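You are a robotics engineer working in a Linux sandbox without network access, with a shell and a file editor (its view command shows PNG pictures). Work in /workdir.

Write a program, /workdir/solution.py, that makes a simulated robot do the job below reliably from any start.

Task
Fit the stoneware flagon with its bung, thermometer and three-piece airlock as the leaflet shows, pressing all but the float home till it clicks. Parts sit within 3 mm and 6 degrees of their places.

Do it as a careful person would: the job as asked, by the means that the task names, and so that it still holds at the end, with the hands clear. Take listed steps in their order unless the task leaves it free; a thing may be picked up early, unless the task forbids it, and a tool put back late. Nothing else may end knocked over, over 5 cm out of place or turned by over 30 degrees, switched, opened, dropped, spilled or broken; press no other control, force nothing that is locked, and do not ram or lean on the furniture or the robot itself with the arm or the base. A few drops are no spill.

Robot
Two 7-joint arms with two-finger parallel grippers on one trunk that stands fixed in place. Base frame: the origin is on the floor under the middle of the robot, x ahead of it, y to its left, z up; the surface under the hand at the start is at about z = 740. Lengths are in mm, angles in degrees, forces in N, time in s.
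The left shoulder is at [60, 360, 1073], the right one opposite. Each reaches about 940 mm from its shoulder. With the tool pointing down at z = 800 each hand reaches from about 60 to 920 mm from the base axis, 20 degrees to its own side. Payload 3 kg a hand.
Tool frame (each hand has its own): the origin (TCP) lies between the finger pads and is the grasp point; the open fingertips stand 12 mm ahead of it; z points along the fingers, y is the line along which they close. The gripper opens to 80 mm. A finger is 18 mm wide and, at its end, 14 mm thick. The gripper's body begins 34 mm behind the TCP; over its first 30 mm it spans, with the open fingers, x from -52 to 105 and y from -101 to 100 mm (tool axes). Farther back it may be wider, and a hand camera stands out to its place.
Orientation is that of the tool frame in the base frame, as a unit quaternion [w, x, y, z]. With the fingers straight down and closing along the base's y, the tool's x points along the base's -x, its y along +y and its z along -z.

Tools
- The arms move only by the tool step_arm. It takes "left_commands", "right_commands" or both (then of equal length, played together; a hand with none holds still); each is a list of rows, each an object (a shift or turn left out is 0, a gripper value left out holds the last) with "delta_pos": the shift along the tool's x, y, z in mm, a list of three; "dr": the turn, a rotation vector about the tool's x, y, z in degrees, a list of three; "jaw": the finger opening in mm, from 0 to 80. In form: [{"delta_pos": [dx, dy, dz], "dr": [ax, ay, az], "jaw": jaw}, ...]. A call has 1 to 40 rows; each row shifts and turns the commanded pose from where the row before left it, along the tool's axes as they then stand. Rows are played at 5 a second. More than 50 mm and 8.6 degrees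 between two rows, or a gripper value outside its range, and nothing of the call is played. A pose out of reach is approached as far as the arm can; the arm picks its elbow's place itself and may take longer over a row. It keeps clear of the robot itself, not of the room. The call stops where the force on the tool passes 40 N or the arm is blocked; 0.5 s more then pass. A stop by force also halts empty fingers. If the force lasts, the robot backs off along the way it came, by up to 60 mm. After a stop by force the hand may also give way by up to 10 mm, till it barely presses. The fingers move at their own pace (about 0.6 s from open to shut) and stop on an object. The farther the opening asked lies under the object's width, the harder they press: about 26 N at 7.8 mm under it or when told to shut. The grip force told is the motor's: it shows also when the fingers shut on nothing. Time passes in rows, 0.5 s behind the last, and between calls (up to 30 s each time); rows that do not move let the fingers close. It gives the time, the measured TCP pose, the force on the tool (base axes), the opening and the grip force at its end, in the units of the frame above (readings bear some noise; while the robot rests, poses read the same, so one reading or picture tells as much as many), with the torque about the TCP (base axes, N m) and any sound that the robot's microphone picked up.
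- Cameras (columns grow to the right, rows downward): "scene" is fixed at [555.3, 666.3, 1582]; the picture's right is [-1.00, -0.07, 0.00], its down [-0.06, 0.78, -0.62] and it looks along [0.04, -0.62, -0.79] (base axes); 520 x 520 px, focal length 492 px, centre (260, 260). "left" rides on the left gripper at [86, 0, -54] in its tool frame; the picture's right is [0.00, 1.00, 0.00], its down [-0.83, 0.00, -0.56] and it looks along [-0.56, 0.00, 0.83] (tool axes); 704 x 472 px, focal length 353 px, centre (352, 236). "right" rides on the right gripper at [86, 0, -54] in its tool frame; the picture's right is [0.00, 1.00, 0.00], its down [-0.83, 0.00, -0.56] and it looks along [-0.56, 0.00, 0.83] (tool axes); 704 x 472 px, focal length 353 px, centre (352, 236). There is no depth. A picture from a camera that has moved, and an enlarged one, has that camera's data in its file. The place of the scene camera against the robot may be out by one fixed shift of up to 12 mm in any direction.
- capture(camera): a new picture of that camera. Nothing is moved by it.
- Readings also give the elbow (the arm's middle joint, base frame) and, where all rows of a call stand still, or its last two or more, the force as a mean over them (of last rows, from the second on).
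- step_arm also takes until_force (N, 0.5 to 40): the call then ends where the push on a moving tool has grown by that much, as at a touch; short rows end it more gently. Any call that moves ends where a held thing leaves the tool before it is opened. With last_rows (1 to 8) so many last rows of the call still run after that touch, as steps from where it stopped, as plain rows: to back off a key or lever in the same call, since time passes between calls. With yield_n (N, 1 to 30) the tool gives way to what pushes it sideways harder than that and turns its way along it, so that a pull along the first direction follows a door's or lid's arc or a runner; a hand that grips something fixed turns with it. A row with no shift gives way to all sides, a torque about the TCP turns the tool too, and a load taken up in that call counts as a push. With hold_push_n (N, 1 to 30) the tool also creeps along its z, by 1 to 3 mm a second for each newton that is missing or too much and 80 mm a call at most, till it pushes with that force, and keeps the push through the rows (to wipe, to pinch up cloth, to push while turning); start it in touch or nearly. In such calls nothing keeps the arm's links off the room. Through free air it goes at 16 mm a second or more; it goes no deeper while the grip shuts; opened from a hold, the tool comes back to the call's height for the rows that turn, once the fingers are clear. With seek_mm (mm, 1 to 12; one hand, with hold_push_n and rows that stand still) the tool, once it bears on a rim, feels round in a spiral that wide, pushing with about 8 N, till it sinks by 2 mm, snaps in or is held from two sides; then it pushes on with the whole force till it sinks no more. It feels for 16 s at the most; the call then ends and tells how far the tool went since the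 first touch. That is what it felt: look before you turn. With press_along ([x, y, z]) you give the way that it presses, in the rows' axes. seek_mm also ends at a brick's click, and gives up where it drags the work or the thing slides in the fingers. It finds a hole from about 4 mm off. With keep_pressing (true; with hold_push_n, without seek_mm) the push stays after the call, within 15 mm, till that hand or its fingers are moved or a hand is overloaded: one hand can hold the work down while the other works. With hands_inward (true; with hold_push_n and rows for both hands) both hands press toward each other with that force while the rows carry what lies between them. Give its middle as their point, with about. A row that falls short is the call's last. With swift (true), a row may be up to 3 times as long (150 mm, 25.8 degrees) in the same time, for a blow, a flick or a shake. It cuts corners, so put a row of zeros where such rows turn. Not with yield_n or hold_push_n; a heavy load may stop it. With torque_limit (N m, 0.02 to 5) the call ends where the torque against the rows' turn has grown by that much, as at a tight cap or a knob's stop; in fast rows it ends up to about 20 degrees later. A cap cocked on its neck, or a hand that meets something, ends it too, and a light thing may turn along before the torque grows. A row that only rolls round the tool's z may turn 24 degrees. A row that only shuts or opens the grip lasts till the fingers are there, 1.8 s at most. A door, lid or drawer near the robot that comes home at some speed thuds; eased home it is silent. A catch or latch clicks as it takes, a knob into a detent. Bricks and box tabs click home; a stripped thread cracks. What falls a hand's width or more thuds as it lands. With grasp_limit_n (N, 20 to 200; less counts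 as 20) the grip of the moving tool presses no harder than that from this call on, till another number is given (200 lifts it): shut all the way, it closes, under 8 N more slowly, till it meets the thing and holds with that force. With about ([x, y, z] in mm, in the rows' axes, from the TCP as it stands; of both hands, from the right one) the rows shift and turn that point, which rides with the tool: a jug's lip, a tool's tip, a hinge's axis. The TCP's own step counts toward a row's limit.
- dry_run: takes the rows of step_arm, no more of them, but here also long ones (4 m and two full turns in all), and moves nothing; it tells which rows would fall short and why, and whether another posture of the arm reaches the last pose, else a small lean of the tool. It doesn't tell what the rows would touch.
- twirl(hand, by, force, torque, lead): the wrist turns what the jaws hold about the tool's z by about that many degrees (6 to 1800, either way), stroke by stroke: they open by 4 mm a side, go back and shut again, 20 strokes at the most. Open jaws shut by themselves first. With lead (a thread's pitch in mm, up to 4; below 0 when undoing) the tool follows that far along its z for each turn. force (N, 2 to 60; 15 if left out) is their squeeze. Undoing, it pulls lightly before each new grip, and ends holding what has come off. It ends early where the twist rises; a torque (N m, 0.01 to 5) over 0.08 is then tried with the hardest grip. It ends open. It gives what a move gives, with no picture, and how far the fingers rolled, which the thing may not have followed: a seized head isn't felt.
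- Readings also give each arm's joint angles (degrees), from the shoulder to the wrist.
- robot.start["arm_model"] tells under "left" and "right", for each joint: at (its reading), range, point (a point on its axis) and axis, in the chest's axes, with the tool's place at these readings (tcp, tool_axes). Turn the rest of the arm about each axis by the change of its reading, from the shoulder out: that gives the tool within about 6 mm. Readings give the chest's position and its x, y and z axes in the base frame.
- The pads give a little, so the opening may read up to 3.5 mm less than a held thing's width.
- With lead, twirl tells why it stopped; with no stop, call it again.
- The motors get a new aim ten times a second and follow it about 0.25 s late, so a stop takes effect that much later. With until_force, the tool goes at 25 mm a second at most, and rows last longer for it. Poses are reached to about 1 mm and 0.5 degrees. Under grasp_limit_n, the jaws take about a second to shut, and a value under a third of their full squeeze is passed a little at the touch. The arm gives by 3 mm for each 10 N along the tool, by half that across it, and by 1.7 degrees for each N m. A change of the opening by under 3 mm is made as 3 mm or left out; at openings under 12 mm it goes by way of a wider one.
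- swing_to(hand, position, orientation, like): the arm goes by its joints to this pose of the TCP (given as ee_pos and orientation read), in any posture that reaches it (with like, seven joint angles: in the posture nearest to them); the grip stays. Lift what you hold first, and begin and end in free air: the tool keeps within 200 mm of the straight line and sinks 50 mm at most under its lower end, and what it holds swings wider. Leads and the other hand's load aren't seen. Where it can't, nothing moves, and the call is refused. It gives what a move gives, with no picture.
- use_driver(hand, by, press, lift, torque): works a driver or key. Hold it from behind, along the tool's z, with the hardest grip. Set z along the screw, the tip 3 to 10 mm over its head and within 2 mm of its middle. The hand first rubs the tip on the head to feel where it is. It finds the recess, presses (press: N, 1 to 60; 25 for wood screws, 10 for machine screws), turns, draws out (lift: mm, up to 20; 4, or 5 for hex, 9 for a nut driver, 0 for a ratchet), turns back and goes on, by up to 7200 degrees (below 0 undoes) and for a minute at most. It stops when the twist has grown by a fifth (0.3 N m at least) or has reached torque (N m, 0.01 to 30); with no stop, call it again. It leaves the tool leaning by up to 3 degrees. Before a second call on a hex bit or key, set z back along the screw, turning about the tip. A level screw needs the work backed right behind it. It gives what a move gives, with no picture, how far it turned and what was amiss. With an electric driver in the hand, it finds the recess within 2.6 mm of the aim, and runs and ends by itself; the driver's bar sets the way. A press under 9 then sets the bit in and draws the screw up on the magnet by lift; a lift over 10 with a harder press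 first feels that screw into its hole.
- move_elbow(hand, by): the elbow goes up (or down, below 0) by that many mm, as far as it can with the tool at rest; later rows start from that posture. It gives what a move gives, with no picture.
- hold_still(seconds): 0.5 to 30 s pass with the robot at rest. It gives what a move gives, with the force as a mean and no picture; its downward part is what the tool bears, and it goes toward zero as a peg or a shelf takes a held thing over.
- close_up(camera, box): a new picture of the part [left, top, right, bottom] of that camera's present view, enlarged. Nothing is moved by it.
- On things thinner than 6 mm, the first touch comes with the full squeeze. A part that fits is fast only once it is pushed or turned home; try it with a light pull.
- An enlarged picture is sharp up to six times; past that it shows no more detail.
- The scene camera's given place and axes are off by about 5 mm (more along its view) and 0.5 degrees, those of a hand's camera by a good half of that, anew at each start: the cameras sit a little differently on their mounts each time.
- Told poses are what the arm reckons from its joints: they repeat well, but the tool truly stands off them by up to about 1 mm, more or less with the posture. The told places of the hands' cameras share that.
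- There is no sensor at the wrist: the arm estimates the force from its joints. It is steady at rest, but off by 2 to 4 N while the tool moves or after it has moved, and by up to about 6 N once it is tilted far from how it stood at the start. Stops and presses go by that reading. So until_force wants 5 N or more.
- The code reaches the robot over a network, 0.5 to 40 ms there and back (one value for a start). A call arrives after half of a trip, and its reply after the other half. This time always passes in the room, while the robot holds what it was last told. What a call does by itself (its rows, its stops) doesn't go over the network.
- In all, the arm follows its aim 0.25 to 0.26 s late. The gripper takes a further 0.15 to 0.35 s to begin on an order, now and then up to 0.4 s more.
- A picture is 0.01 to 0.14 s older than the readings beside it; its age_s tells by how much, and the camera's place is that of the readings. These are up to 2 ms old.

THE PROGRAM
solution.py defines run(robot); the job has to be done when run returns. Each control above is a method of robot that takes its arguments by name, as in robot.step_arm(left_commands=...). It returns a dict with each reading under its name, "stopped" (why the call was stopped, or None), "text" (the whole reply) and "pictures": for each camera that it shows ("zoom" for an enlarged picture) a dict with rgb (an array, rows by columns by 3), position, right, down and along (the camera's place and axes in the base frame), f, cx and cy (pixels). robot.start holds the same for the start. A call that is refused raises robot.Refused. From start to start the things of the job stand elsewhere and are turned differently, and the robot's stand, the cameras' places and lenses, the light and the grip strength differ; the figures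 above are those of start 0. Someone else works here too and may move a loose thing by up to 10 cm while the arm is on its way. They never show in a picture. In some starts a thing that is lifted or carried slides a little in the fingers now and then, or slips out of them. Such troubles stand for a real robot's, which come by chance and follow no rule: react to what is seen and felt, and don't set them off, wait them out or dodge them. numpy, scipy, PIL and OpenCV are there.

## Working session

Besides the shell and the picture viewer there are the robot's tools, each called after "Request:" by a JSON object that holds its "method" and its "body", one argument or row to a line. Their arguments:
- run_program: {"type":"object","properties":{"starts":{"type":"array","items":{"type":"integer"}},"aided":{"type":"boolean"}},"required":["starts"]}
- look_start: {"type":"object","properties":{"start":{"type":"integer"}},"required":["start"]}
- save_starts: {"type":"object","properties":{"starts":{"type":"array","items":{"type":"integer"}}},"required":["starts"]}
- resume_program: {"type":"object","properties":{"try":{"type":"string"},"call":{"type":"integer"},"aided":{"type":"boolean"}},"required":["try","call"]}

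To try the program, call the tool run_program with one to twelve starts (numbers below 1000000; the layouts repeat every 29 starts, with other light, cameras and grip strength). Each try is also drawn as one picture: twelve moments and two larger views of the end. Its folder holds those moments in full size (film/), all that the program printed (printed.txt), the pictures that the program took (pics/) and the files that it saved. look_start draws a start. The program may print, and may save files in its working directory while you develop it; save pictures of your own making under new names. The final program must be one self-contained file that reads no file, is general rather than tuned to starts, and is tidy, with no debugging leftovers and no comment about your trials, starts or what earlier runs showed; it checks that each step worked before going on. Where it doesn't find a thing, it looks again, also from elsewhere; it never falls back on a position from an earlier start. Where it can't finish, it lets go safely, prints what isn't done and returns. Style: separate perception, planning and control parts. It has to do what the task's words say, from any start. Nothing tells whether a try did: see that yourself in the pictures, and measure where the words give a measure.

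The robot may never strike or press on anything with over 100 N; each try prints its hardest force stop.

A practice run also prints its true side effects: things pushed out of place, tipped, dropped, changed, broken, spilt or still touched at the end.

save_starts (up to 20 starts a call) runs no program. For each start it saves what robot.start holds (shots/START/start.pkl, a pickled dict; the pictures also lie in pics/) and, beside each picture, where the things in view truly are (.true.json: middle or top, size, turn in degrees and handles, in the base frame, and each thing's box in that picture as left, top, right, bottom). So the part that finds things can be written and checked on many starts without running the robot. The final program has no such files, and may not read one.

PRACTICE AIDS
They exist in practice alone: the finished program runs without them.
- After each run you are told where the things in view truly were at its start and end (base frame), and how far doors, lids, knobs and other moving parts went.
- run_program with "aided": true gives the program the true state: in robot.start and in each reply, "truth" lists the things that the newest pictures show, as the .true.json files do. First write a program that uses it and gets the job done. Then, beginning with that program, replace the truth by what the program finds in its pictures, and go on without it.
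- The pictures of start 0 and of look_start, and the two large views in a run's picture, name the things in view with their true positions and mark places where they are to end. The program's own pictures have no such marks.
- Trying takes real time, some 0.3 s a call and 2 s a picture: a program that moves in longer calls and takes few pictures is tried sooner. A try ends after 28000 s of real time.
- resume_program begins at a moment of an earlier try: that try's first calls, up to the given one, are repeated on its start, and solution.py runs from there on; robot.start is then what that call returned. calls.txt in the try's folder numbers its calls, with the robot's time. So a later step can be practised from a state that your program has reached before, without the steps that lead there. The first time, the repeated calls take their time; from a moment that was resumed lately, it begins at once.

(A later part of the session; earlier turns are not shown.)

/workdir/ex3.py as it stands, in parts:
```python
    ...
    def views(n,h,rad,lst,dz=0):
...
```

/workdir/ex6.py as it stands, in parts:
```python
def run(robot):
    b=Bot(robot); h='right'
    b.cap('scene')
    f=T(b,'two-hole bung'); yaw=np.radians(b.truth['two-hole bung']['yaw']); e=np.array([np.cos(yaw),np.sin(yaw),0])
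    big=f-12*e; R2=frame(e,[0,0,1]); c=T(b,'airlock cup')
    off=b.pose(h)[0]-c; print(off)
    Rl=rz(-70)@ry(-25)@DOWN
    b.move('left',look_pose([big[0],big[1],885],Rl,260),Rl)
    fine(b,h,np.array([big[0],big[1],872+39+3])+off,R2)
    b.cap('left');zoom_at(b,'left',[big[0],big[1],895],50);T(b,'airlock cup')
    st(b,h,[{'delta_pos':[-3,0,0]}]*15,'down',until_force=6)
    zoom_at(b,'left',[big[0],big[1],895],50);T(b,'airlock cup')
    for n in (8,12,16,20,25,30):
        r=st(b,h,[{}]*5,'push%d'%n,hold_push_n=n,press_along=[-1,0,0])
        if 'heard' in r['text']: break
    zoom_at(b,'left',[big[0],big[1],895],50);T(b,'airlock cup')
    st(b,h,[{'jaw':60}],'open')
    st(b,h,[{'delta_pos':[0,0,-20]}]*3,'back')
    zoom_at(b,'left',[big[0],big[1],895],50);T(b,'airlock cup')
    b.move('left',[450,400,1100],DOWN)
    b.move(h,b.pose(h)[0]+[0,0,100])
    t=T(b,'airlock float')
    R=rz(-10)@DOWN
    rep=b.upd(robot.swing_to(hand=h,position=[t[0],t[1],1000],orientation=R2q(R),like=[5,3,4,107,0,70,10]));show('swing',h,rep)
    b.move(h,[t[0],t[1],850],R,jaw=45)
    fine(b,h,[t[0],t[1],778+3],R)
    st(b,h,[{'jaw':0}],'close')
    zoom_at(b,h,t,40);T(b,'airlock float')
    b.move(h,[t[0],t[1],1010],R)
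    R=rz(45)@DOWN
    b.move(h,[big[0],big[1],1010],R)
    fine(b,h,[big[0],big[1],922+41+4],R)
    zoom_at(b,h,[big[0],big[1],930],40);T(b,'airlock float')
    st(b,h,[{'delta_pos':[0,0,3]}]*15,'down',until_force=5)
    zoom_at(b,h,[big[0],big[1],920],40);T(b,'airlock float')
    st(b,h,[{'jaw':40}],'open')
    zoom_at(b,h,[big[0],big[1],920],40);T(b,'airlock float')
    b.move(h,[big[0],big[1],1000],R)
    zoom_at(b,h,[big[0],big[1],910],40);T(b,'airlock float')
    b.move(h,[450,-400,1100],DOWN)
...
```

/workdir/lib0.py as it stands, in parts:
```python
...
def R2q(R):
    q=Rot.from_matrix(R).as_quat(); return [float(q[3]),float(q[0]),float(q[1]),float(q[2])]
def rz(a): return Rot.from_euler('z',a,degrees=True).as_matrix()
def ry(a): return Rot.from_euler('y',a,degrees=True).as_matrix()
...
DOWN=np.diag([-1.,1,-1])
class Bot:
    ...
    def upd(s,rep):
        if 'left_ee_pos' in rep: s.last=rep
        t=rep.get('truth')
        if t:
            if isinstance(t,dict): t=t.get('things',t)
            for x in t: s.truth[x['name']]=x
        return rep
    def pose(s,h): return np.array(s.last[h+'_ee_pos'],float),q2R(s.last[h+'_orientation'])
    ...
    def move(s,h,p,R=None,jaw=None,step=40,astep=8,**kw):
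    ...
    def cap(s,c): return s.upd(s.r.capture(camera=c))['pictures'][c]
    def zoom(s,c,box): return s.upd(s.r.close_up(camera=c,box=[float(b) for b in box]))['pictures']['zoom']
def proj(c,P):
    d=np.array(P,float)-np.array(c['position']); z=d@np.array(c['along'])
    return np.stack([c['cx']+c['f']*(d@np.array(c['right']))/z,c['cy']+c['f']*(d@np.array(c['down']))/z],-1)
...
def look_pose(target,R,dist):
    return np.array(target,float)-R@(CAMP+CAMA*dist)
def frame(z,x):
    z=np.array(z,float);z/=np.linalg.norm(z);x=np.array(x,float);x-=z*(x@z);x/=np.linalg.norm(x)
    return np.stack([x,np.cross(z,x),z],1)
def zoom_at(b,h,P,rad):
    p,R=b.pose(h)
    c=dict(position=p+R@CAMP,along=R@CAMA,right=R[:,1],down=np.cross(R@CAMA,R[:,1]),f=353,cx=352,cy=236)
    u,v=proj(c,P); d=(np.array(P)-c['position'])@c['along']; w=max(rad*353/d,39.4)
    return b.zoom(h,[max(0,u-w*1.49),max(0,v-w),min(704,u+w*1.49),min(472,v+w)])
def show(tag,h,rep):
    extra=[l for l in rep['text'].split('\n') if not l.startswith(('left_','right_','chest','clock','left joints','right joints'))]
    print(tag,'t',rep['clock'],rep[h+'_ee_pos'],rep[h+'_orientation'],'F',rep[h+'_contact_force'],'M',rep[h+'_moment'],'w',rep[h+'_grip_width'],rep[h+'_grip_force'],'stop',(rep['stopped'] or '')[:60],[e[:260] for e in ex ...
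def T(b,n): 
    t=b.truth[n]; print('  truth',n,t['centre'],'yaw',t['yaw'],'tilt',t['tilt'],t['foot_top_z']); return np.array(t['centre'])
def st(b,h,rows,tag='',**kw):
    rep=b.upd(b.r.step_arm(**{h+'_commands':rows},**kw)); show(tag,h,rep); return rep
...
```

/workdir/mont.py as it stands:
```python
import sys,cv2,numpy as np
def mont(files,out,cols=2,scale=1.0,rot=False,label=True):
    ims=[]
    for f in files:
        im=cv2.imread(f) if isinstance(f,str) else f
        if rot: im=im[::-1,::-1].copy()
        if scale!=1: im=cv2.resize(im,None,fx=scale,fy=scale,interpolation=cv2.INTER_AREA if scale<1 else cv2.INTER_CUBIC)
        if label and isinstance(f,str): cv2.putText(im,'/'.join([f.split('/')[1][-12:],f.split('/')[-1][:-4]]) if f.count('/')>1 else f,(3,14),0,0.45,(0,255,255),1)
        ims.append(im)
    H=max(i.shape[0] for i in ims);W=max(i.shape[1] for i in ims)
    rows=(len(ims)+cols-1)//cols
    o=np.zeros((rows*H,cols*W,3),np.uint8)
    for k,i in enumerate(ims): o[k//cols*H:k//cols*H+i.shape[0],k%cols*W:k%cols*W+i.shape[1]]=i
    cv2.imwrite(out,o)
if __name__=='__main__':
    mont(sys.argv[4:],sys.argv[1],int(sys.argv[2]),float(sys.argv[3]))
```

View /workdir/v/a.png

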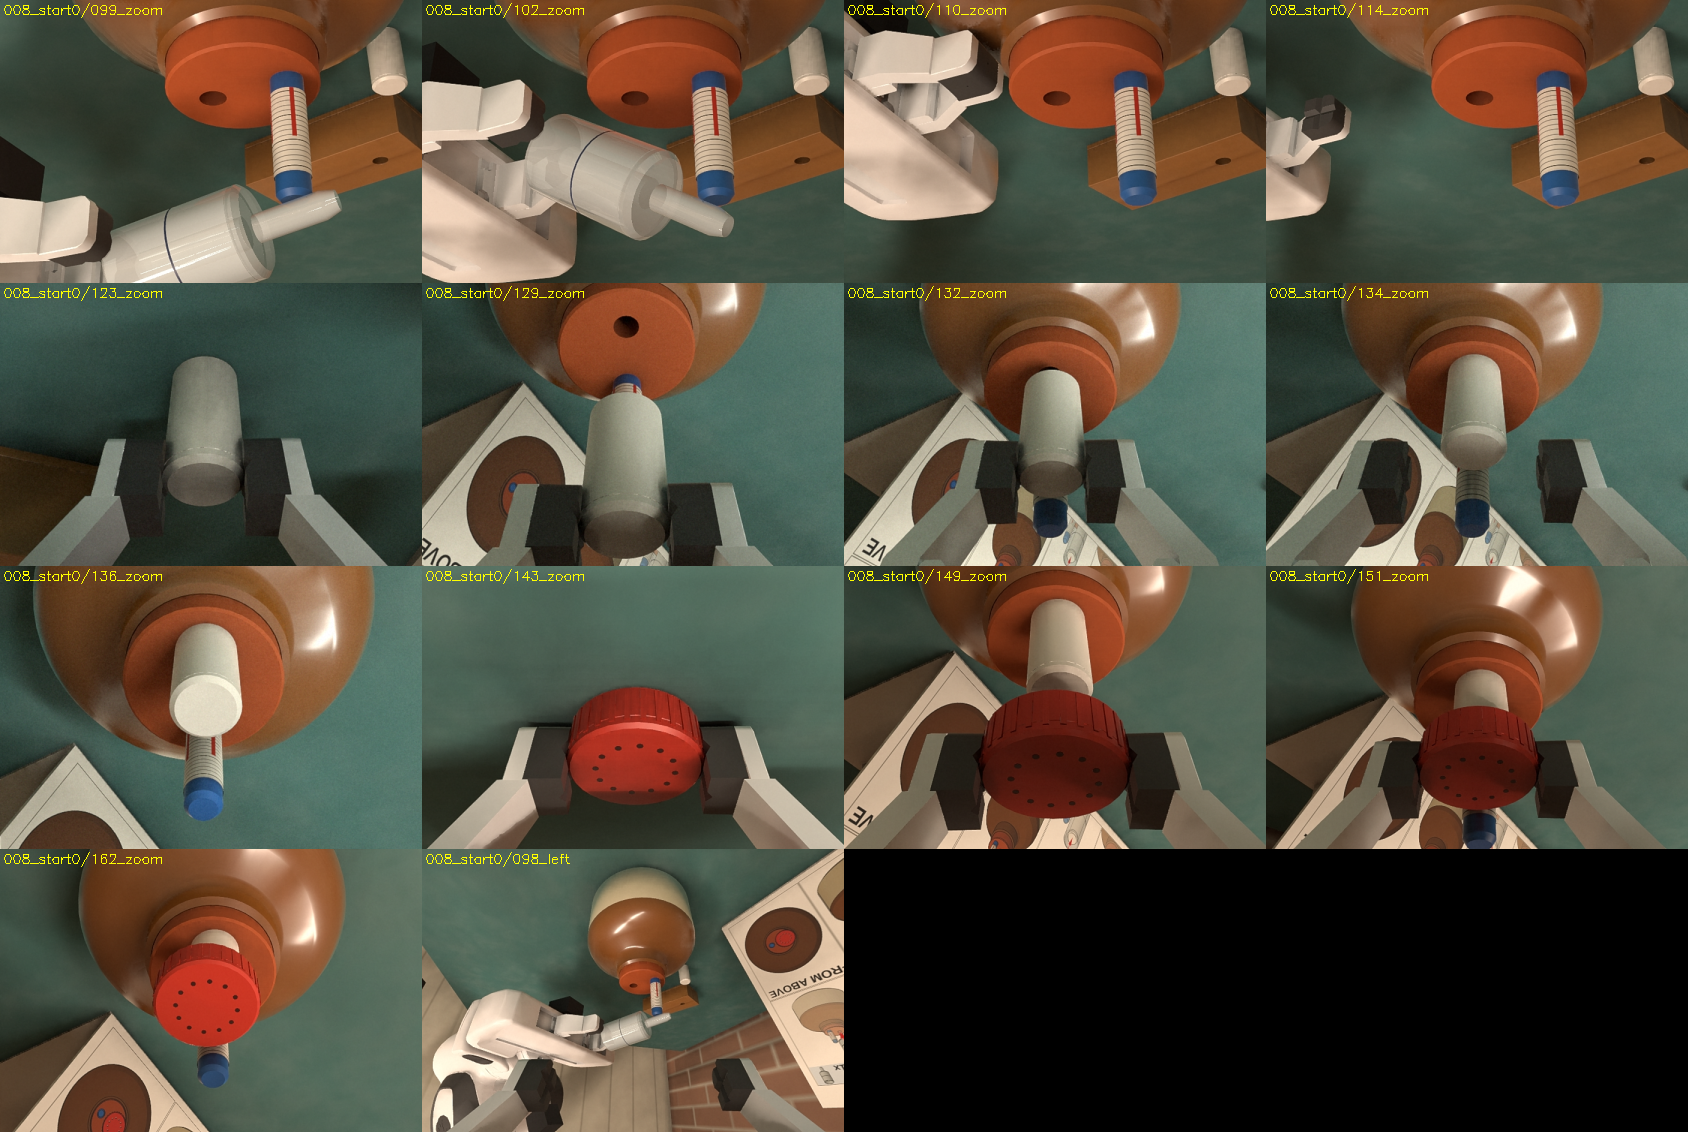

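View /workdir/runs/008_start0/film.png

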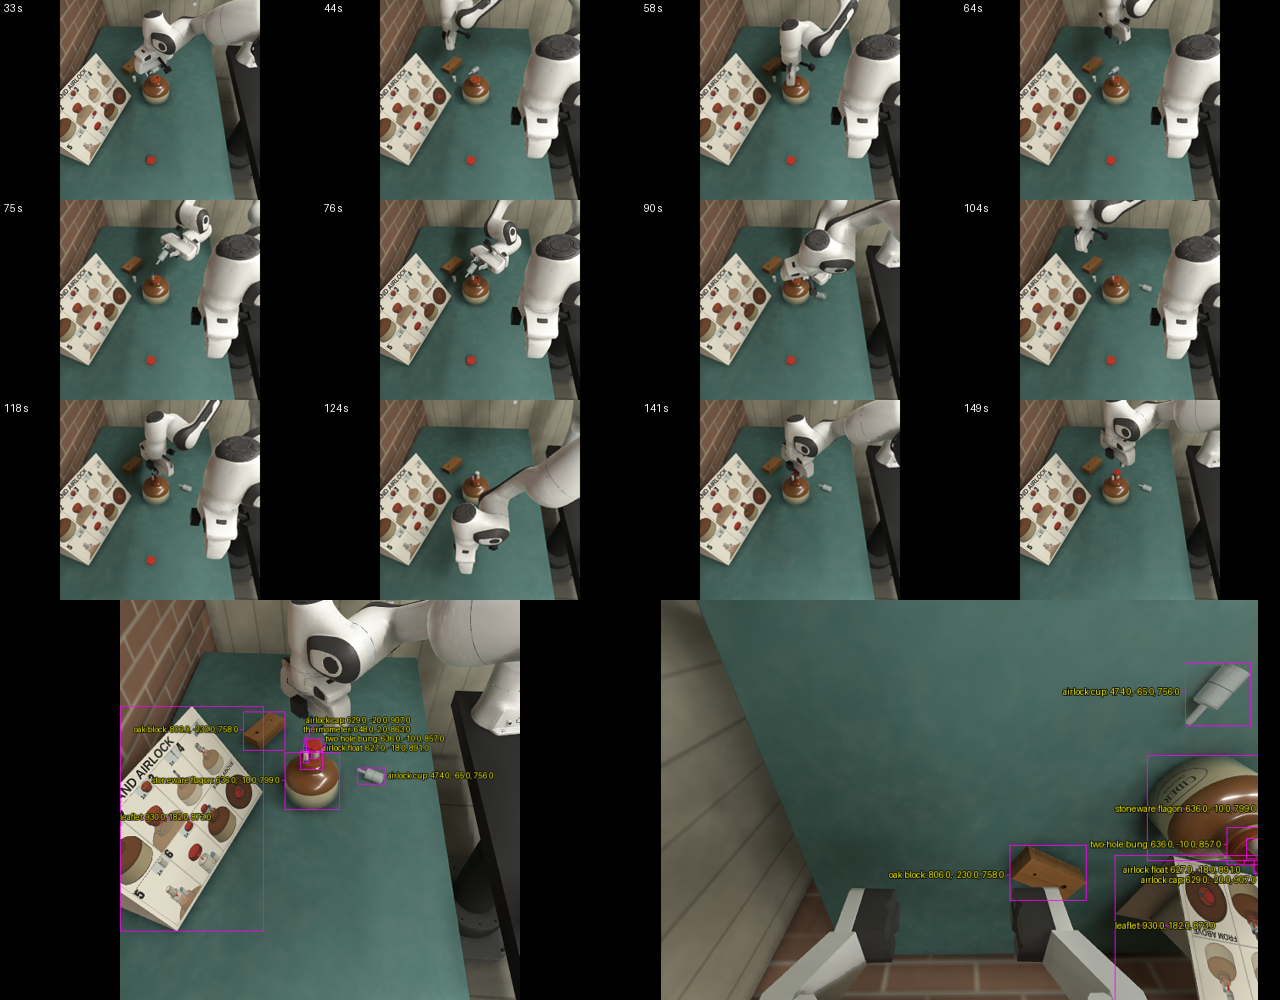

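```bash
cd /workdir; python3 - <<'EOF'
s=open('ex6.py').read()
s=s.replace("""c=T(b,'airlock cup')
    off=b.pose(h)[0]-c; print(off)""","""b.cap(h);c=T(b,'airlock cup'); print(b.pose(h)[0])
    b.move(h,b.pose(h)[0]+[0,0,70])
    rep=b.upd(robot.swing_to(hand=h,position=[big[0]-50,big[1]-50,1020],orientation=R2q(R2)));show('swing',h,rep);print(rep['right_joint angles'])
    b.cap(h);c=T(b,'airlock cup')
    if b.truth['airlock cup']['tilt']>4: return
    b.move(h,[big[0],big[1],980],R2)
    b.cap(h);c=T(b,'airlock cup')
    off=b.pose(h)[0]-c; print(off)""").replace("; b.cap(h);c=T","\n    b.cap(h);c=T")
s=s.replace("    b.move(h,b.pose(h)[0]+[0,0,100])\n","    b.move(h,b.pose(h)[0]+[0,0,100])\n    if b.truth['airlock cup']['tilt']>4: return\n")
open('ex6.py','w').write(s)
EOF
cat lib0.py ex6.py > solution.py
```

```text
(no output)
```

Request:
{"method": "resume_program", "body": {
  "try": "007_start0",
  "call": 73,
  "aided": true
}}

```text
start 0: the program ran to its end; ended at 75 s after 5 calls; force stops 0; side effects: none; picture: runs/009_start0/film.png
truly, at the start (base frame, mm): stoneware flagon middle [636.0, -10.0, 799.0], turned -31.0 degrees; airlock float middle [776.0, -110.0, 759.0], turned -88.0 degrees; two-hole bung middle [518.0, 187.0, 755.0], turned 42.0 degrees; thermometer middle [788.0, -262.0, 800.0], turned -120.0 degrees; airlock cup middle [668.0, -186.0, 756.0], turned 139.0 degrees; airlock cap middle [629.0, 372.0, 747.0], turned 54.0 degrees; oak block middle [806.0, -230.0, 758.0], turned -120.0 degrees
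truly, at the end (base frame, mm): stoneware flagon middle [636.0, -10.0, 799.0], turned -31.0 degrees; airlock float middle [776.0, -110.0, 759.0], turned -88.0 degrees; two-hole bung middle [636.0, -10.0, 857.0], turned 45.0 degrees; thermometer middle [648.0, 2.0, 864.0], turned -122.0 degrees; airlock cup middle [493.0, -308.0, 756.0], turned 125.0 degrees; airlock cap middle [629.0, 372.0, 747.0], turned 54.0 degrees; oak block middle [806.0, -230.0, 758.0], turned -120.0 degrees
  truth two-hole bung [636.0, -10.0, 857.0] yaw 45.0 tilt 0 [842.0, 872.0]
  truth airlock cup [538.0, -277.0, 770.0] yaw 98.0 tilt 47 [727.0, 813.0]
[ 655.4 -201.6  951.1]
move right [ 655.4 -201.6 1021.1] err [-0.6  0.3  0.4] ang 0 F [-0.7, 0.4, -1.0] w 0.0 stop None t 70.6
swing t 74.9 [577.9, -68.5, 1020.1] [-0.277, 0.65, 0.277, 0.65] F [-0.9, -1.8, -3.0] M [0.13, -0.65, -0.03] w 0.0 17.6 stop  []
[-55.2, 29.4, 78.7, 138.5, 151.7, 46.8, -10.7]
  truth airlock cup [493.0, -308.0, 756.0] yaw 125.0 tilt 90 [734.0, 778.0]
```

```bash
cd /workdir; d=$(ls -d runs/* | tail -1); echo $d; grep -v ^move $d/printed.txt | head -36 | cut -c1-230; tail -1 $d/calls.txt; python3 mont.py v/a.png 4 0.6 $(ls $d/pics/*zoom.png | tail -13) $(ls $d/pics/*left.png | tail -1)
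```

```text
runs/009_start0
  truth two-hole bung [636.0, -10.0, 857.0] yaw 45.0 tilt 0 [842.0, 872.0]
  truth airlock cup [538.0, -277.0, 770.0] yaw 98.0 tilt 47 [727.0, 813.0]
[ 655.4 -201.6  951.1]
swing t 74.9 [577.9, -68.5, 1020.1] [-0.277, 0.65, 0.277, 0.65] F [-0.9, -1.8, -3.0] M [0.13, -0.65, -0.03] w 0.0 17.6 stop  []
[-55.2, 29.4, 78.7, 138.5, 151.7, 46.8, -10.7]
  truth airlock cup [493.0, -308.0, 756.0] yaw 125.0 tilt 90 [734.0, 778.0]
78 74.9 s capturels: cannot access 'runs/009_start0/pics/*left.png': No such file or directory
```

```bash
cd /workdir; cat > ex7.py <<'EOF'
import lib_quiet
EOF
cat > ex7.py <<'EOF'
def run(robot):
    import builtins
    b=Bot(robot); h='right'
    pr=builtins.print
    globals()['print']=lambda *a,**k:None
    b.move('left',[450,400,1100],DOWN)
    for k,(d,jaw) in enumerate([(20,0),(0,0),(10,0),(20,28),(0,28),(20,0)]):
        c=np.array(b.truth['airlock cup']['centre'])
        b.move(h,look_pose(c,b.pose(h)[1],280));b.cap(h)
        t=b.truth['airlock cup'];c=np.array(t['centre']); y=np.radians(t['yaw']); a=np.array([-np.sin(y),np.cos(y),0])
        if abs(t['tilt']-90)>5: pr('tilted',t); return
        R=frame([0,0,-1],a); g=c+a*d
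        if k==0: b.upd(robot.swing_to(hand=h,position=[g[0],g[1],980],orientation=R2q(R)))
        b.move(h,[g[0],g[1],980],R,jaw=50)
        b.move(h,[g[0],g[1],758],R);b.move(h,[g[0],g[1],758],R)
        r=st(b,h,[{'jaw':jaw}]); log=[(r[h+'_grip_width'],r[h+'_grip_force'])]
        ok=True
        for z,stp in ((770,10),(800,10),(950,40),(800,40),(759,10)):
            r=b.move(h,[g[0],g[1],z],R,step=stp)
            if z in (800,950):
                zoom_at(b,h,b.pose(h)[0],45); t=b.truth['airlock cup']
                log.append((z,r[h+'_grip_width'],(R.T@(np.array(t['centre'])-b.pose(h)[0])).round(0).tolist(),t['tilt'],r['stopped']))
            if r[h+'_grip_width']<20: break
        pr(d,jaw,log)
        st(b,h,[{'jaw':50}]); b.move(h,[g[0],g[1],950],R)
EOF
cat lib0.py ex7.py > solution.py
```

```text
(no output)
```

Request:
{"method": "run_program", "body": {
  "starts": [0,3,13,18],
  "aided": true
}}

```text
start 0: the program ran to its end; ended at 94 s after 91 calls; force stops 0; side effects: none; picture: runs/010_start0/film.png
truly, at the start (base frame, mm): stoneware flagon middle [636.0, -10.0, 799.0], turned -31.0 degrees; airlock float middle [776.0, -110.0, 759.0], turned -88.0 degrees; two-hole bung middle [518.0, 187.0, 755.0], turned 42.0 degrees; thermometer middle [788.0, -262.0, 800.0], turned -120.0 degrees; airlock cup middle [668.0, -186.0, 756.0], turned 139.0 degrees; airlock cap middle [629.0, 372.0, 747.0], turned 54.0 degrees; oak block middle [806.0, -230.0, 758.0], turned -120.0 degrees
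truly, at the end (base frame, mm): stoneware flagon middle [636.0, -10.0, 799.0], turned -31.0 degrees; airlock float middle [776.0, -110.0, 759.0], turned -88.0 degrees; two-hole bung middle [518.0, 187.0, 755.0], turned 42.0 degrees; thermometer middle [788.0, -262.0, 800.0], turned -120.0 degrees; airlock cup middle [686.0, -206.0, 756.0], turned -39.0 degrees; airlock cap middle [629.0, 372.0, 747.0], turned 54.0 degrees; oak block middle [806.0, -230.0, 758.0], turned -120.0 degrees
20 0 [(30.9, 26.1), (800, 30.8, [-20.0, -0.0, 1.0], 90, None), (950, 30.8, [-19.0, 1.0, 2.0], 90, None), (800, 30.8, [-19.0, 0.0, 2.0], 90, None)]
0 0 [(31.1, 26.5), (800, 31.1, [-1.0, 0.0, 2.0], 90, None), (950, 31.1, [-0.0, 1.0, 2.0], 91, None), (800, 31.1, [0.0, 1.0, 2.0], 90, None)]
10 0 [(30.8, 26.1), (800, 30.3, [-11.0, 0.0, 15.0], 89, None), (950, 30.3, [-10.0, -0.0, 14.0], 88, None), (800, 30.3, [-9.0, 0.0, 14.0], 89, None)]
20 28 [(31.1, 17.8), (800, 31.1, [-21.0, -0.0, 2.0], 91, None), (950, 31.1, [-21.0, -0.0, 2.0], 90, None), (800, 30.9, [-20.0, -0.0, 3.0], 90, None)]
0 28 [(31.3, 18.0), (800, 31.3, [0.0, -0.0, 2.0], 90, None), (950, 31.3, [-1.0, -0.0, 3.0], 90, None), (800, 31.3, [-1.0, -0.0, 2.0], 90, None)]
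20 0 [(8.3, 26.2)]

start 3: the program ran to its end; ended at 88 s after 91 calls; force stops 0; side effects: none; picture: runs/010_start3/film.png
truly, at the start (base frame, mm): stoneware flagon middle [498.0, 5.0, 799.0], turned -89.0 degrees; airlock float middle [787.0, 136.0, 759.0], turned 161.0 degrees; two-hole bung middle [691.0, 85.0, 755.0], turned 112.0 degrees; thermometer middle [671.0, -217.0, 800.0], turned -73.0 degrees; airlock cup middle [546.0, -260.0, 756.0], turned 20.0 degrees; airlock cap middle [566.0, 250.0, 747.0], turned 115.0 degrees; oak block middle [660.0, -182.0, 758.0], turned -73.0 degrees; leaflet middle [941.0, 123.0, 873.0], turned -87.0 degrees
truly, at the end (base frame, mm): stoneware flagon middle [498.0, 5.0, 799.0], turned -89.0 degrees; airlock float middle [787.0, 136.0, 759.0], turned 161.0 degrees; two-hole bung middle [691.0, 85.0, 755.0], turned 112.0 degrees; thermometer middle [671.0, -217.0, 800.0], turned -73.0 degrees; airlock cup middle [551.0, -254.0, 756.0], turned 21.0 degrees; airlock cap middle [566.0, 250.0, 747.0], turned 115.0 degrees; oak block middle [660.0, -182.0, 758.0], turned -73.0 degrees
20 0 [(30.7, 41.9), (800, 30.7, [-20.0, 0.0, 2.0], 90, None), (950, 30.7, [-20.0, 1.0, 1.0], 90, None), (800, 30.7, [-20.0, 0.0, 2.0], 90, None)]
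0 0 [(31.0, 42.0), (800, 31.0, [0.0, 0.0, 1.0], 90, None), (950, 31.0, [-1.0, -0.0, 1.0], 91, None), (800, 31.0, [0.0, -0.0, 1.0], 90, None)]
10 0 [(30.7, 42.3), (800, 30.7, [-9.0, -0.0, 2.0], 90, None), (950, 30.7, [-9.0, -0.0, 2.0], 91, None), (800, 30.7, [-10.0, -0.0, 3.0], 90, None)]
20 28 [(27.6, 0.1), (800, 27.6, [-18.0, 2.0, 194.0], 90, None), (950, 27.6, [-19.0, 2.0, 194.0], 90, None), (800, 27.6, [-20.0, 3.0, 190.0], 90, None)]
0 28 [(27.6, 0.1), (800, 27.6, [-57.0, -13.0, 170.0], 90, None), (950, 27.6, [-57.0, -13.0, 170.0], 90, None), (800, 27.6, [-56.0, -12.0, 168.0], 90, None)]
20 0 [(0.0, 29.7)]

start 13: the program ran to its end; ended at 95 s after 98 calls; force stops 0; side effects: none; picture: runs/010_start13/film.png
truly, at the start (base frame, mm): stoneware flagon middle [685.0, 62.0, 799.0], turned 58.0 degrees; airlock float middle [619.0, -79.0, 759.0], turned -99.0 degrees; two-hole bung middle [442.0, 68.0, 755.0], turned -71.0 degrees; thermometer middle [724.0, -287.0, 800.0], turned -80.0 degrees; airlock cup middle [553.0, -288.0, 756.0], turned 130.0 degrees; airlock cap middle [528.0, 229.0, 747.0], turned 84.0 degrees; oak block middle [717.0, -251.0, 758.0], turned -80.0 degrees
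truly, at the end (base frame, mm): stoneware flagon middle [685.0, 62.0, 799.0], turned 58.0 degrees; airlock float middle [619.0, -79.0, 759.0], turned -99.0 degrees; two-hole bung middle [442.0, 68.0, 755.0], turned -71.0 degrees; thermometer middle [724.0, -287.0, 800.0], turned -80.0 degrees; airlock cup middle [549.0, -289.0, 756.0], turned 131.0 degrees; airlock cap middle [528.0, 229.0, 747.0], turned 84.0 degrees; oak block middle [717.0, -251.0, 758.0], turned -80.0 degrees
20 0 [(30.8, 43.0), (800, 30.8, [-21.0, -0.0, 2.0], 90, None), (950, 30.8, [-20.0, 0.0, 1.0], 90, None), (800, 30.8, [-21.0, -0.0, 1.0], 90, None)]
0 0 [(30.9, 43.8), (800, 30.9, [0.0, 0.0, 2.0], 90, None), (950, 30.9, [-0.0, 0.0, 2.0], 90, None), (800, 30.9, [-0.0, 0.0, 3.0], 90, None)]
10 0 [(30.8, 44.1), (800, 30.8, [-10.0, 0.0, 3.0], 90, None), (950, 30.8, [-10.0, 0.0, 3.0], 90, None), (800, 30.8, [-11.0, -0.0, 3.0], 90, None)]
20 28 [(31.0, 17.1), (800, 31.0, [-20.0, 0.0, 3.0], 89, None), (950, 31.0, [-20.0, 0.0, 2.0], 90, None), (800, 31.0, [-20.0, 0.0, 2.0], 90, None)]
0 28 [(31.2, 18.0), (800, 31.2, [-0.0, -0.0, 3.0], 90, None), (950, 31.2, [-0.0, 0.0, 2.0], 90, None), (800, 31.2, [-0.0, -0.0, 2.0], 90, None)]
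20 0 [(30.8, 44.2), (800, 30.8, [-20.0, 1.0, 2.0], 90, None), (950, 30.8, [-20.0, -1.0, 2.0], 90, None), (800, 30.8, [-19.0, -0.0, 2.0], 90, None)]

start 18: the program ran to its end; ended at 95 s after 91 calls; force stops 0; side effects: none; picture: runs/010_start18/film.png
truly, at the start (base frame, mm): stoneware flagon middle [691.0, 69.0, 799.0], turned -5.0 degrees; airlock float middle [431.0, 134.0, 759.0], turned 80.0 degrees; two-hole bung middle [687.0, 253.0, 755.0], turned 89.0 degrees; thermometer middle [742.0, -283.0, 800.0], turned -74.0 degrees; airlock cup middle [588.0, -305.0, 756.0], turned 165.0 degrees; airlock cap middle [560.0, 202.0, 747.0], turned -4.0 degrees; oak block middle [731.0, -248.0, 758.0], turned -74.0 degrees; leaflet middle [914.0, 151.0, 873.0], turned -88.0 degrees
truly, at the end (base frame, mm): stoneware flagon middle [691.0, 69.0, 799.0], turned -5.0 degrees; airlock float middle [431.0, 134.0, 759.0], turned 80.0 degrees; two-hole bung middle [687.0, 253.0, 755.0], turned 89.0 degrees; thermometer middle [742.0, -283.0, 800.0], turned -74.0 degrees; airlock cup middle [590.0, -312.0, 756.0], turned -14.0 degrees; airlock cap middle [560.0, 202.0, 747.0], turned -4.0 degrees; oak block middle [731.0, -248.0, 758.0], turned -74.0 degrees
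20 0 [(30.9, 32.1), (800, 30.9, [-20.0, 0.0, 2.0], 90, None), (950, 30.9, [-20.0, -0.0, 1.0], 90, None), (800, 30.9, [-20.0, 0.0, 2.0], 91, None)]
0 0 [(31.1, 32.1), (800, 31.1, [1.0, 0.0, 2.0], 90, None), (950, 31.1, [1.0, -0.0, 2.0], 90, None), (800, 31.1, [1.0, 1.0, 2.0], 90, None)]
10 0 [(31.1, 31.7), (800, 31.1, [-10.0, -1.0, 2.0], 90, None), (950, 31.1, [-10.0, -0.0, 2.0], 90, None), (800, 31.1, [-10.0, -0.0, 2.0], 90, None)]
20 28 [(27.9, 0.1), (800, 27.9, [-19.0, -0.0, 44.0], 90, None), (950, 27.9, [-21.0, -1.0, 194.0], 90, None), (800, 27.9, [-20.0, 0.0, 44.0], 90, None)]
0 28 [(31.3, 18.5), (800, 31.3, [-1.0, 0.0, 2.0], 90, None), (950, 31.3, [-1.0, -1.0, 2.0], 90, None), (800, 31.3, [-1.0, -0.0, 2.0], 90, None)]
20 0 [(8.2, 32.1)]
```

```bash
cd /workdir; python3 - <<'EOF'
s=open('ex6.py').read()
s=s.replace("    b.cap('scene')\n","    b.cap('scene')\n    b.move(h,b.pose(h)[0]+[0,0,-3]);st(b,h,[{'jaw':0}],'close');b.move(h,b.pose(h)[0]+[0,0,190])\n")
s=s.replace("778+3","778-2").replace("922+41+4","922+36+4")
open('ex6.py','w').write(s)
EOF
cat lib0.py ex6.py > solution.py
```

```text
(no output)
```

Request:
{"method": "resume_program", "body": {
  "try": "007_start0",
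  "call": 69,
  "aided": true
}}

```text
start 0: the program ran to its end; ended at 146 s after 66 calls; force stops 0; side effects: none; picture: runs/011_start0/film.png
truly, at the start (base frame, mm): stoneware flagon middle [636.0, -10.0, 799.0], turned -31.0 degrees; airlock float middle [776.0, -110.0, 759.0], turned -88.0 degrees; two-hole bung middle [518.0, 187.0, 755.0], turned 42.0 degrees; thermometer middle [788.0, -262.0, 800.0], turned -120.0 degrees; airlock cup middle [668.0, -186.0, 756.0], turned 139.0 degrees; airlock cap middle [629.0, 372.0, 747.0], turned 54.0 degrees; oak block middle [806.0, -230.0, 758.0], turned -120.0 degrees
truly, at the end (base frame, mm): stoneware flagon middle [636.0, -10.0, 799.0], turned -31.0 degrees; airlock float middle [627.0, -19.0, 900.0], turned -35.0 degrees; two-hole bung middle [636.0, -10.0, 857.0], turned 45.0 degrees; thermometer middle [648.0, 2.0, 863.0], turned -122.0 degrees; airlock cup middle [628.0, -18.0, 883.0], turned -115.0 degrees; airlock cap middle [653.0, 379.0, 747.0], turned 66.0 degrees; oak block middle [806.0, -230.0, 758.0], turned -120.0 degrees; leaflet middle [930.0, 182.0, 873.0], turned -107.0 degrees
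372.0, 747.0] yaw 54.0 tilt 0 [740.0, 753.0]
move left [ 629.  372. 1000.] err [-0.8  0.5  0. ] ang 0.34 F [-0.4, 2.4, -0.1] w 0.0 stop stopped in row 7 (left hand): the held thing left the tool; the commanded pose is now the measured one t 128.1
move left [ 627.5  -18.5 1000. ] err [-0.   0.3  0. ] ang 0.27 F [-3.0, 3.1, 0.2] w 0.0 stop None t 130.6
move left [627.5 -18.5 941.5] err [-0.  -0.6  0.7] ang 0.37 F [-2.5, 1.7, 2.9] w 0.0 stop None t 131.5
move left [627.5 -18.5 941.5] err [-0.   0.2 -0.9] ang 0.48 F [-1.3, 1.3, 2.9] w 0.0 stop None t 132.2
  truth airlock cap [653.0, 379.0, 747.0] yaw 66.0 tilt 0 [740.0, 753.0]
down t 134.1 [628.0, -18.6, 934.5] [-0.002, -0.38, 0.925, -0.001] F [-1.5, 1.5, 2.7] M [-0.22, -0.15, 0.24] w 0.0 19.2 stop stopped in row 7 (left hand): the force on the tool changed  []
  truth airlock cap [653.0, 379.0, 747.0] yaw 66.0 tilt 0 [740.0, 753.0]
push8 t 135.6 [628.0, -18.7, 934.5] [-0.002, -0.38, 0.925, -0.001] F [-2.2, 2.1, 7.6] M [-0.15, -0.1, 0.31] w 0.0 19.3 stop  []
push12 t 137.1 [627.9, -18.8, 934.4] [-0.001, -0.381, 0.925, -0.001] F [-1.4, 2.6, 11.0] M [-0.12, -0.09, 0.3] w 0.0 19.6 stop  []
push16 t 138.6 [628.0, -18.8, 934.4] [-0.001, -0.381, 0.925, -0.002] F [-3.0, 3.8, 16.1] M [-0.1, -0.05, 0.31] w 0.0 19.5 stop  []
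push20 t 140.1 [628.0, -18.8, 934.3] [0.0, -0.381, 0.925, -0.002] F [-4.7, 5.1, 21.1] M [-0.08, -0.01, 0.3] w 0.0 19.7 stop  []
push25 t 141.6 [628.0, -18.9, 934.3] [0.0, -0.381, 0.925, -0.003] F [-5.9, 5.9, 24.6] M [-0.06, 0.0, 0.32] w 0.0 19.1 stop  []
push30 t 143.2 [628.0, -18.9, 934.2] [0.0, -0.381, 0.925, -0.003] F [-7.6, 7.3, 29.9] M [-0.04, 0.05, 0.32] w 0.0 18.9 stop  []
open t 145.4 [628.9, -18.9, 934.4] [0.0, -0.381, 0.925, -0.003] F [-1.1, 1.2, 0.9] M [-0.37, -0.01, 0.21] w 59.7 0.1 stop  []
move left [ 627.5  -18.5 1000. ] err [ -1.5  -0.2 -16.9] ang 0.64 F [-2.7, 0.5, -1.4] w 59.7 stop None t 146.3
  truth stoneware flagon [636.0, -10.0, 799.0] yaw -31.0 tilt 0 [740.0, 858.0]
  truth airlock float [627.0, -19.0, 900.0] yaw -35.0 tilt 0 [881.0, 919.0]
  truth two-hole bung [636.0, -10.0, 857.0] yaw 45.0 tilt 0 [842.0, 872.0]
  truth thermometer [648.0, 2.0, 863.0] yaw -122.0 tilt 0 [806.0, 919.0]
  truth airlock cup [628.0, -18.0, 883.0] yaw -115.0 tilt 0 [844.0, 922.0]
  truth airlock cap [653.0, 379.0, 747.0] yaw 66.0 tilt 0 [740.0, 753.0]
  truth oak block [806.0, -230.0, 758.0] yaw -120.0 tilt 0 [740.0, 776.0]
  truth leaflet [930.0, 182.0, 873.0] yaw -107.0 tilt 0 [740.0, 1005.0]
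```

```bash
cd /workdir; d=$(ls -d runs/* | tail -1); echo $d; grep -v ^move $d/printed.txt | head -36 | cut -c1-230; tail -1 $d/calls.txt; python3 mont.py v/a.png 4 0.6 $(ls $d/pics/*zoom.png | tail -13) $(ls $d/pics/*left.png | tail -1)
```

```text
runs/011_start0
close t 67.8 [654.7, -201.1, 755.6] [0.0, -0.414, 0.91, -0.003] F [-1.5, 0.7, -0.7] M [-0.09, -0.09, -0.15] w 30.9 25.7 stop  []
  truth two-hole bung [636.0, -10.0, 857.0] yaw 45.0 tilt 0 [842.0, 872.0]
  truth airlock cup [668.0, -186.0, 945.0] yaw 139.0 tilt 90 [925.0, 965.0]
[ 655.4 -201.   944.5]
swing t 77.4 [578.2, -67.9, 1019.4] [-0.271, 0.653, 0.27, 0.654] F [-2.4, -1.1, -0.7] M [0.05, -0.36, -0.31] w 30.8 25.5 stop  []
[3.1, 5.7, 20.9, 141.2, 155.0, 58.4, 11.7]
  truth airlock cup [577.0, -69.0, 999.0] yaw -115.0 tilt 0 [960.0, 1039.0]
  truth airlock cup [625.0, -20.0, 960.0] yaw -115.0 tilt 0 [921.0, 999.0]
[ 1.8  1.1 20.2]
  truth airlock cup [627.0, -18.0, 914.0] yaw -115.0 tilt 0 [875.0, 953.0]
down t 85.8 [629.6, -17.0, 904.6] [-0.271, 0.653, 0.271, 0.653] F [-1.0, -2.2, 1.5] M [-0.04, -0.39, 0.23] w 30.8 25.6 stop stopped in row 12 (right hand): the force on the tool change []
  truth airlock cup [628.0, -18.0, 884.0] yaw -115.0 tilt 0 [845.0, 923.0]
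push8 t 87.3 [629.7, -17.0, 904.4] [-0.271, 0.653, 0.271, 0.653] F [-2.9, -3.4, 8.4] M [-0.09, -0.31, 0.22] w 30.8 25.9 stop  []
push12 t 88.8 [629.7, -17.0, 904.4] [-0.271, 0.653, 0.271, 0.653] F [-3.6, -3.9, 10.9] M [-0.11, -0.28, 0.22] w 30.8 25.8 stop  []
push16 t 90.3 [629.7, -17.0, 904.3] [-0.271, 0.652, 0.271, 0.654] F [-4.9, -4.9, 15.4] M [-0.15, -0.23, 0.22] w 30.8 26.2 stop  []
push20 t 91.8 [629.4, -17.0, 903.2] [-0.271, 0.651, 0.27, 0.655] F [-6.2, -5.1, 19.6] M [-0.21, -0.27, 0.14] w 30.8 25.7 stop  ['heard: snap']
  truth airlock cup [628.0, -18.0, 883.0] yaw -115.0 tilt 0 [844.0, 922.0]
open t 93.3 [629.4, -17.1, 903.2] [-0.271, 0.652, 0.27, 0.655] F [-1.4, -2.6, 0.2] M [-0.1, -0.52, 0.07] w 59.7 0.1 stop  []
back t 94.5 [586.7, -59.9, 896.1] [-0.27, 0.653, 0.27, 0.653] F [0.5, -2.1, -2.3] M [0.17, -0.35, 0.13] w 59.7 0.0 stop  []
  truth airlock cup [628.0, -18.0, 883.0] yaw -115.0 tilt 0 [844.0, 922.0]
  truth airlock float [776.0, -110.0, 759.0] yaw -88.0 tilt 0 [740.0, 778.0]
swing t 102.5 [776.4, -110.5, 999.9] [-0.002, 0.088, 0.996, 0.002] F [-1.0, 1.0, -0.3] M [-0.09, -0.14, -0.01] w 59.7 0.2 stop  []
close t 107.2 [776.1, -109.8, 775.1] [-0.001, 0.084, 0.996, 0.003] F [-0.9, -0.8, 0.4] M [0.09, -0.07, -0.04] w 20.1 25.6 stop  []
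  truth airlock float [776.0, -110.0, 759.0] yaw -87.0 tilt 0 [740.0, 778.0]
  truth airlock float [628.0, -19.0, 946.0] yaw -33.0 tilt 1 [927.0, 965.0]
down t 115.4 [628.0, -18.6, 934.6] [0.0, -0.383, 0.924, -0.001] F [0.6, -0.5, 2.6] M [-0.05, -0.01, 0.01] w 20.1 26.3 stop stopped in row 11 (right hand): the force on the tool change []
  truth airlock float [628.0, -19.0, 919.0] yaw -33.0 tilt 1 [899.0, 938.0]
open t 116.5 [628.0, -18.6, 934.5] [0.0, -0.383, 0.924, -0.001] F [0.4, -0.2, 2.1] M [-0.06, -0.01, 0.01] w 40.0 0.0 stop  []
  truth airlock float [626.0, -19.0, 900.0] yaw -35.0 tilt 0 [881.0, 919.0]
  truth airlock float [626.0, -19.0, 900.0] yaw -35.0 tilt 0 [881.0, 919.0]
  truth airlock cap [629.0, 372.0, 747.0] yaw 54.0 tilt 0 [740.0, 753.0]
close t 125.9 [628.6, 371.9, 754.3] [-0.001, 0.003, 1.0, 0.0] F [-1.0, 2.5, -1.2] M [-0.36, -0.11, 0.33] w 36.7 25.8 stop  []
  truth airlock cap [629.0, 372.0, 747.0] yaw 54.0 tilt 0 [740.0, 753.0]
  truth airlock cap [653.0, 379.0, 747.0] yaw 66.0 tilt 0 [740.0, 753.0]
down t 134.1 [628.0, -18.6, 934.5] [-0.002, -0.38, 0.925, -0.001] F [-1.5, 1.5, 2.7] M [-0.22, -0.15, 0.24] w 0.0 19.2 stop stopped in row 7 (left hand): the force on the tool changed  []
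  truth airlock cap [653.0, 379.0, 747.0] yaw 66.0 tilt 0 [740.0, 753.0]
135 146.3 s close_up
```

```bash
cd /workdir; cat > t3.py <<'EOF'
from lib0 import *
import json
d=pickle.load(open('runs/004_start0/views.pkl','rb'))
for n,h,(p,R),c in d[::2]: print(h,(R.T@(c['position']-p)).round(1),(R.T@c['along']).round(3))
import matplotlib
EOF
python3 t3.py 2>&1 | grep -v Traceback
cat > t4.py <<'EOF'
from lib0 import *
import json,collections
S=collections.defaultdict(list)
for i in range(20):
    s=pickle.load(open(f'shots/{i}/start.pkl','rb'))
    for h in ('left','right'):
        c=s['pictures'][h]; rgb=cv2.GaussianBlur(c['rgb'].astype('f4'),(0,0),0.8)
        g=(rgb[...,1]>rgb[...,0]*1.12)
        med=np.median(rgb[g],axis=0); S['table_raw'].append(med)
        L=np.log(rgb*np.array([62,92,82])/med+6); F=np.stack([L[...,1],L[...,0]-L[...,1],L[...,2]-L[...,1]],-1)
        S['table'].extend(F[g][::500])
        for t in json.load(open(f'shots/{i}/pics/000_{h}.true.json'))['things']:
            P=np.array(t['centre']); n=t['name']; pts={}
            if 'flagon' in n:
                v=c['position']-P;v[2]=0;v/=np.linalg.norm(v); w=np.array([-v[1],v[0],0])
                pts={'glaze':[P+[0,0,28]+60*u for u in (w,-w,(v+w)*.707,(v-w)*.707)],'cream':[P+[0,0,-5]+74*v]}
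            elif 'thermo' in n: pts={'blue':[P+[0,0,55]],'scale':[P+[0,0,42]]}
            elif 'bung' in n: pts={'bung':[P+[0,0,15]]}
            elif 'leaf' in n: continue
            elif 'block' in n: pts={'wood':[P+[0,0,18]]}
            elif 'cap' in n: pts={'cap':[P+[0,0,6]]}
            else: pts={n:[P]}
            for k,l in pts.items():
                for Q in l:
                    u,v=proj(c,Q)
                    if 0<u<703 and 0<v<330: S[k].append(F[int(v),int(u)])
        S['finger'].append(F[430,120]); S['pad'].append(F[375,185])
np.set_printoptions(precision=2,suppress=True)
for k,v in S.items():
    v=np.array(v); print(k.ljust(14),len(v),*[np.percentile(v[:,j],[2,10,50,90,98]) for j in range(3)])
EOF
python3 t4.py
cat > ex8.py <<'EOF'
def run(robot):
    b=Bot(robot); data=[]
    b.move('right',[520,-80,1000],DOWN)
    R=frame(rz(-90)@ry(34)@np.array([1,0,0.]),[0,0,-1])
    b.move('left',look_pose([520,-80,1090],R,400),R)
    for yaw in (0,90,-90):
        b.move('right',[520,-80,1000],rz(yaw)@DOWN)
        data.append((b.pose('right'),b.zoom('left',[100,60,604,400]),b.last['right_joint angles']))
    b.move('left',[450,300,1100],DOWN);b.move('right',[450,-300,1100],DOWN)
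    for h in ('left','right'):
        b.move(h,b.pose(h)[0],ry(25)@DOWN)
        for w in (80,40,0):
            b.jaw(h,w); data.append((b.pose(h),b.last[h+'_grip_width'],b.zoom(h,[352-(w*1.9+110),310,352+w*1.9+110,472])))
    pickle.dump(data,open('hand.pkl','wb'))
EOF
cat lib0.py ex8.py > solution.py
```

```text
right [ 87.2   0.7 -53.8] [-0.563  0.001  0.826]
right [ 87.3   1.  -54.3] [-0.561  0.     0.828]
right [ 87.2   0.5 -54.2] [-0.563  0.002  0.827]
right [ 87.5   0.8 -54.1] [-0.562  0.001  0.827]
right [ 87.2   0.7 -53.7] [-0.564  0.003  0.826]
right [ 87.4   0.5 -53.6] [-0.564  0.001  0.825]
left [ 87.2   0.2 -54.1] [-0.56  -0.001  0.828]
left [ 87.7  -0.3 -54.1] [-0.563  0.003  0.826]
left [ 87.4  -0.1 -54.1] [-0.563  0.002  0.827]
left [ 87.6   0.  -54.4] [-0.564  0.002  0.826]
left [ 87.5  -0.2 -54.2] [-0.562  0.002  0.827]
left [ 87.2   0.2 -54.3] [-0.561  0.     0.828]
  File "/workdir/t3.py", line 5, in <module>
    import matplotlib
ModuleNotFoundError: No module named 'matplotlib'
table_raw      40 [45.69 50.51 63.79 76.09 84.57] [ 63.3   67.75  86.43 107.01 117.4 ] [ 56.58  60.33  78.54  96.5  109.  ]
table          16680 [4.06 4.29 4.58 4.74 4.82] [-0.41 -0.39 -0.36 -0.32 -0.28] [-0.16 -0.13 -0.11 -0.09 -0.09]
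glaze          130 [3.99 4.08 4.3  4.81 5.34] [0.06 0.19 0.35 0.41 0.43] [-0.7  -0.65 -0.51 -0.23 -0.11]
cream          38 [4.68 4.76 4.93 5.1  5.13] [-0.07 -0.04 -0.01  0.01  0.03] [-0.29 -0.29 -0.26 -0.23 -0.22]
airlock float  31 [3.64 4.71 5.06 5.31 5.34] [-0.07 -0.06 -0.03 -0.01  0.42] [-0.55 -0.17 -0.12 -0.11 -0.11]
bung           27 [4.21 4.23 4.33 4.46 4.56] [0.63 0.63 0.65 0.68 0.71] [-0.67 -0.62 -0.59 -0.56 -0.53]
airlock cup    27 [4.82 4.91 5.14 5.29 5.35] [-0.1  -0.1  -0.08 -0.07 -0.06] [-0.08 -0.07 -0.07 -0.05 -0.05]
cap            25 [3.79 3.87 4.01 4.19 4.23] [1.05 1.05 1.09 1.14 1.16] [-0.35 -0.34 -0.31 -0.29 -0.27]
wood           26 [4.07 4.24 4.56 4.67 4.72] [0.31 0.33 0.34 0.37 0.39] [-0.67 -0.63 -0.61 -0.57 -0.57]
finger         40 [4.93 4.99 5.14 5.22 5.26] [-0.06 -0.06 -0.04 -0.03 -0.02] [-0.09 -0.08 -0.08 -0.06 -0.05]
pad            40 [3.77 3.82 3.94 4.02 4.13] [-0.06 -0.05 -0.02  0.01  0.02] [-0.13 -0.12 -0.1  -0.08 -0.07]
blue           17 [4.19 4.28 4.59 4.68 4.76] [-0.67 -0.65 -0.59 -0.51 -0.49] [0.21 0.36 0.4  0.45 0.45]
scale          18 [4.5  4.6  4.88 5.3  5.41] [-0.65 -0.64 -0.08 -0.03 -0.01] [-0.15 -0.12 -0.02  0.41  0.43]
```

Request:
{"method": "run_program", "body": {
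  "starts": [0],
  "aided": true
}}

```text
start 0: the program ran to its end; ended at 30 s after 24 calls; force stops 0; side effects: none; picture: runs/012_start0/film.png
truly, at the start (base frame, mm): stoneware flagon middle [636.0, -10.0, 799.0], turned -31.0 degrees; airlock float middle [776.0, -110.0, 759.0], turned -88.0 degrees; two-hole bung middle [518.0, 187.0, 755.0], turned 42.0 degrees; thermometer middle [788.0, -262.0, 800.0], turned -120.0 degrees; airlock cup middle [668.0, -186.0, 756.0], turned 139.0 degrees; airlock cap middle [629.0, 372.0, 747.0], turned 54.0 degrees; oak block middle [806.0, -230.0, 758.0], turned -120.0 degrees
truly, at the end (base frame, mm): stoneware flagon middle [636.0, -10.0, 799.0], turned -31.0 degrees; airlock float middle [776.0, -110.0, 759.0], turned -88.0 degrees; two-hole bung middle [518.0, 187.0, 755.0], turned 42.0 degrees; thermometer middle [788.0, -262.0, 800.0], turned -120.0 degrees; airlock cup middle [668.0, -186.0, 756.0], turned 139.0 degrees; airlock cap middle [629.0, 372.0, 747.0], turned 54.0 degrees
move right [ 520.  -80. 1000.] err [0.  0.1 0. ] ang 0.11 F [1.1, -2.9, -0.5] w 80.1 stop None t 1.9
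move left [ 520.   227.2 1129.5] err [ 0.3 -0.6  0.4] ang 0.36 F [-3.8, 2.6, -1.0] w 80.1 stop None t 5.0
move right [ 520.  -80. 1000.] err [ 0.2 -0.2  0.1] ang 0.0 F [-0.4, 0.6, 0.0] w 80.1 stop None t 5.7
move right [ 520.  -80. 1000.] err [ 0.1  0.  -0.1] ang 0.26 F [0.6, 1.4, -1.3] w 80.1 stop None t 8.7
move right [ 520.  -80. 1000.] err [0.3 0.  0. ] ang 0.49 F [-0.6, -0.9, 0.2] w 80.1 stop None t 15.8
move left [ 450.  300. 1100.] err [ 0.3  0.7 -0.4] ang 0.34 F [-0.7, -0.2, -0.4] w 80.1 stop None t 18.9
move right [ 450. -300. 1100.] err [-1.2 -0.4 -0.2] ang 0.34 F [0.4, 1.6, -1.1] w 80.1 stop None t 21.8
move left [ 450.4  300.2 1099.6] err [-0.6 -0.2  0.5] ang 0.24 F [-0.9, 0.6, -0.2] w 80.1 stop None t 23.1
jaw left 80 80.1 0.1 [-0.9, 0.7, 0.2] None
jaw left 40 40.0 0.0 [-0.9, 0.6, 0.1] None
jaw left 0 0.0 20.6 [-0.9, 0.6, 0.2] None
move right [ 449.3 -299.8 1099.3] err [ 0.3 -0.6  1.1] ang 0.39 F [-0.6, -0.8, -0.8] w 80.1 stop None t 27.4
jaw right 80 80.1 0.1 [-0.5, -0.7, -0.5] None
jaw right 40 40.0 0.2 [-0.4, -0.7, -0.5] None
jaw right 0 0.0 20.6 [-0.5, -0.6, -0.5] None
```

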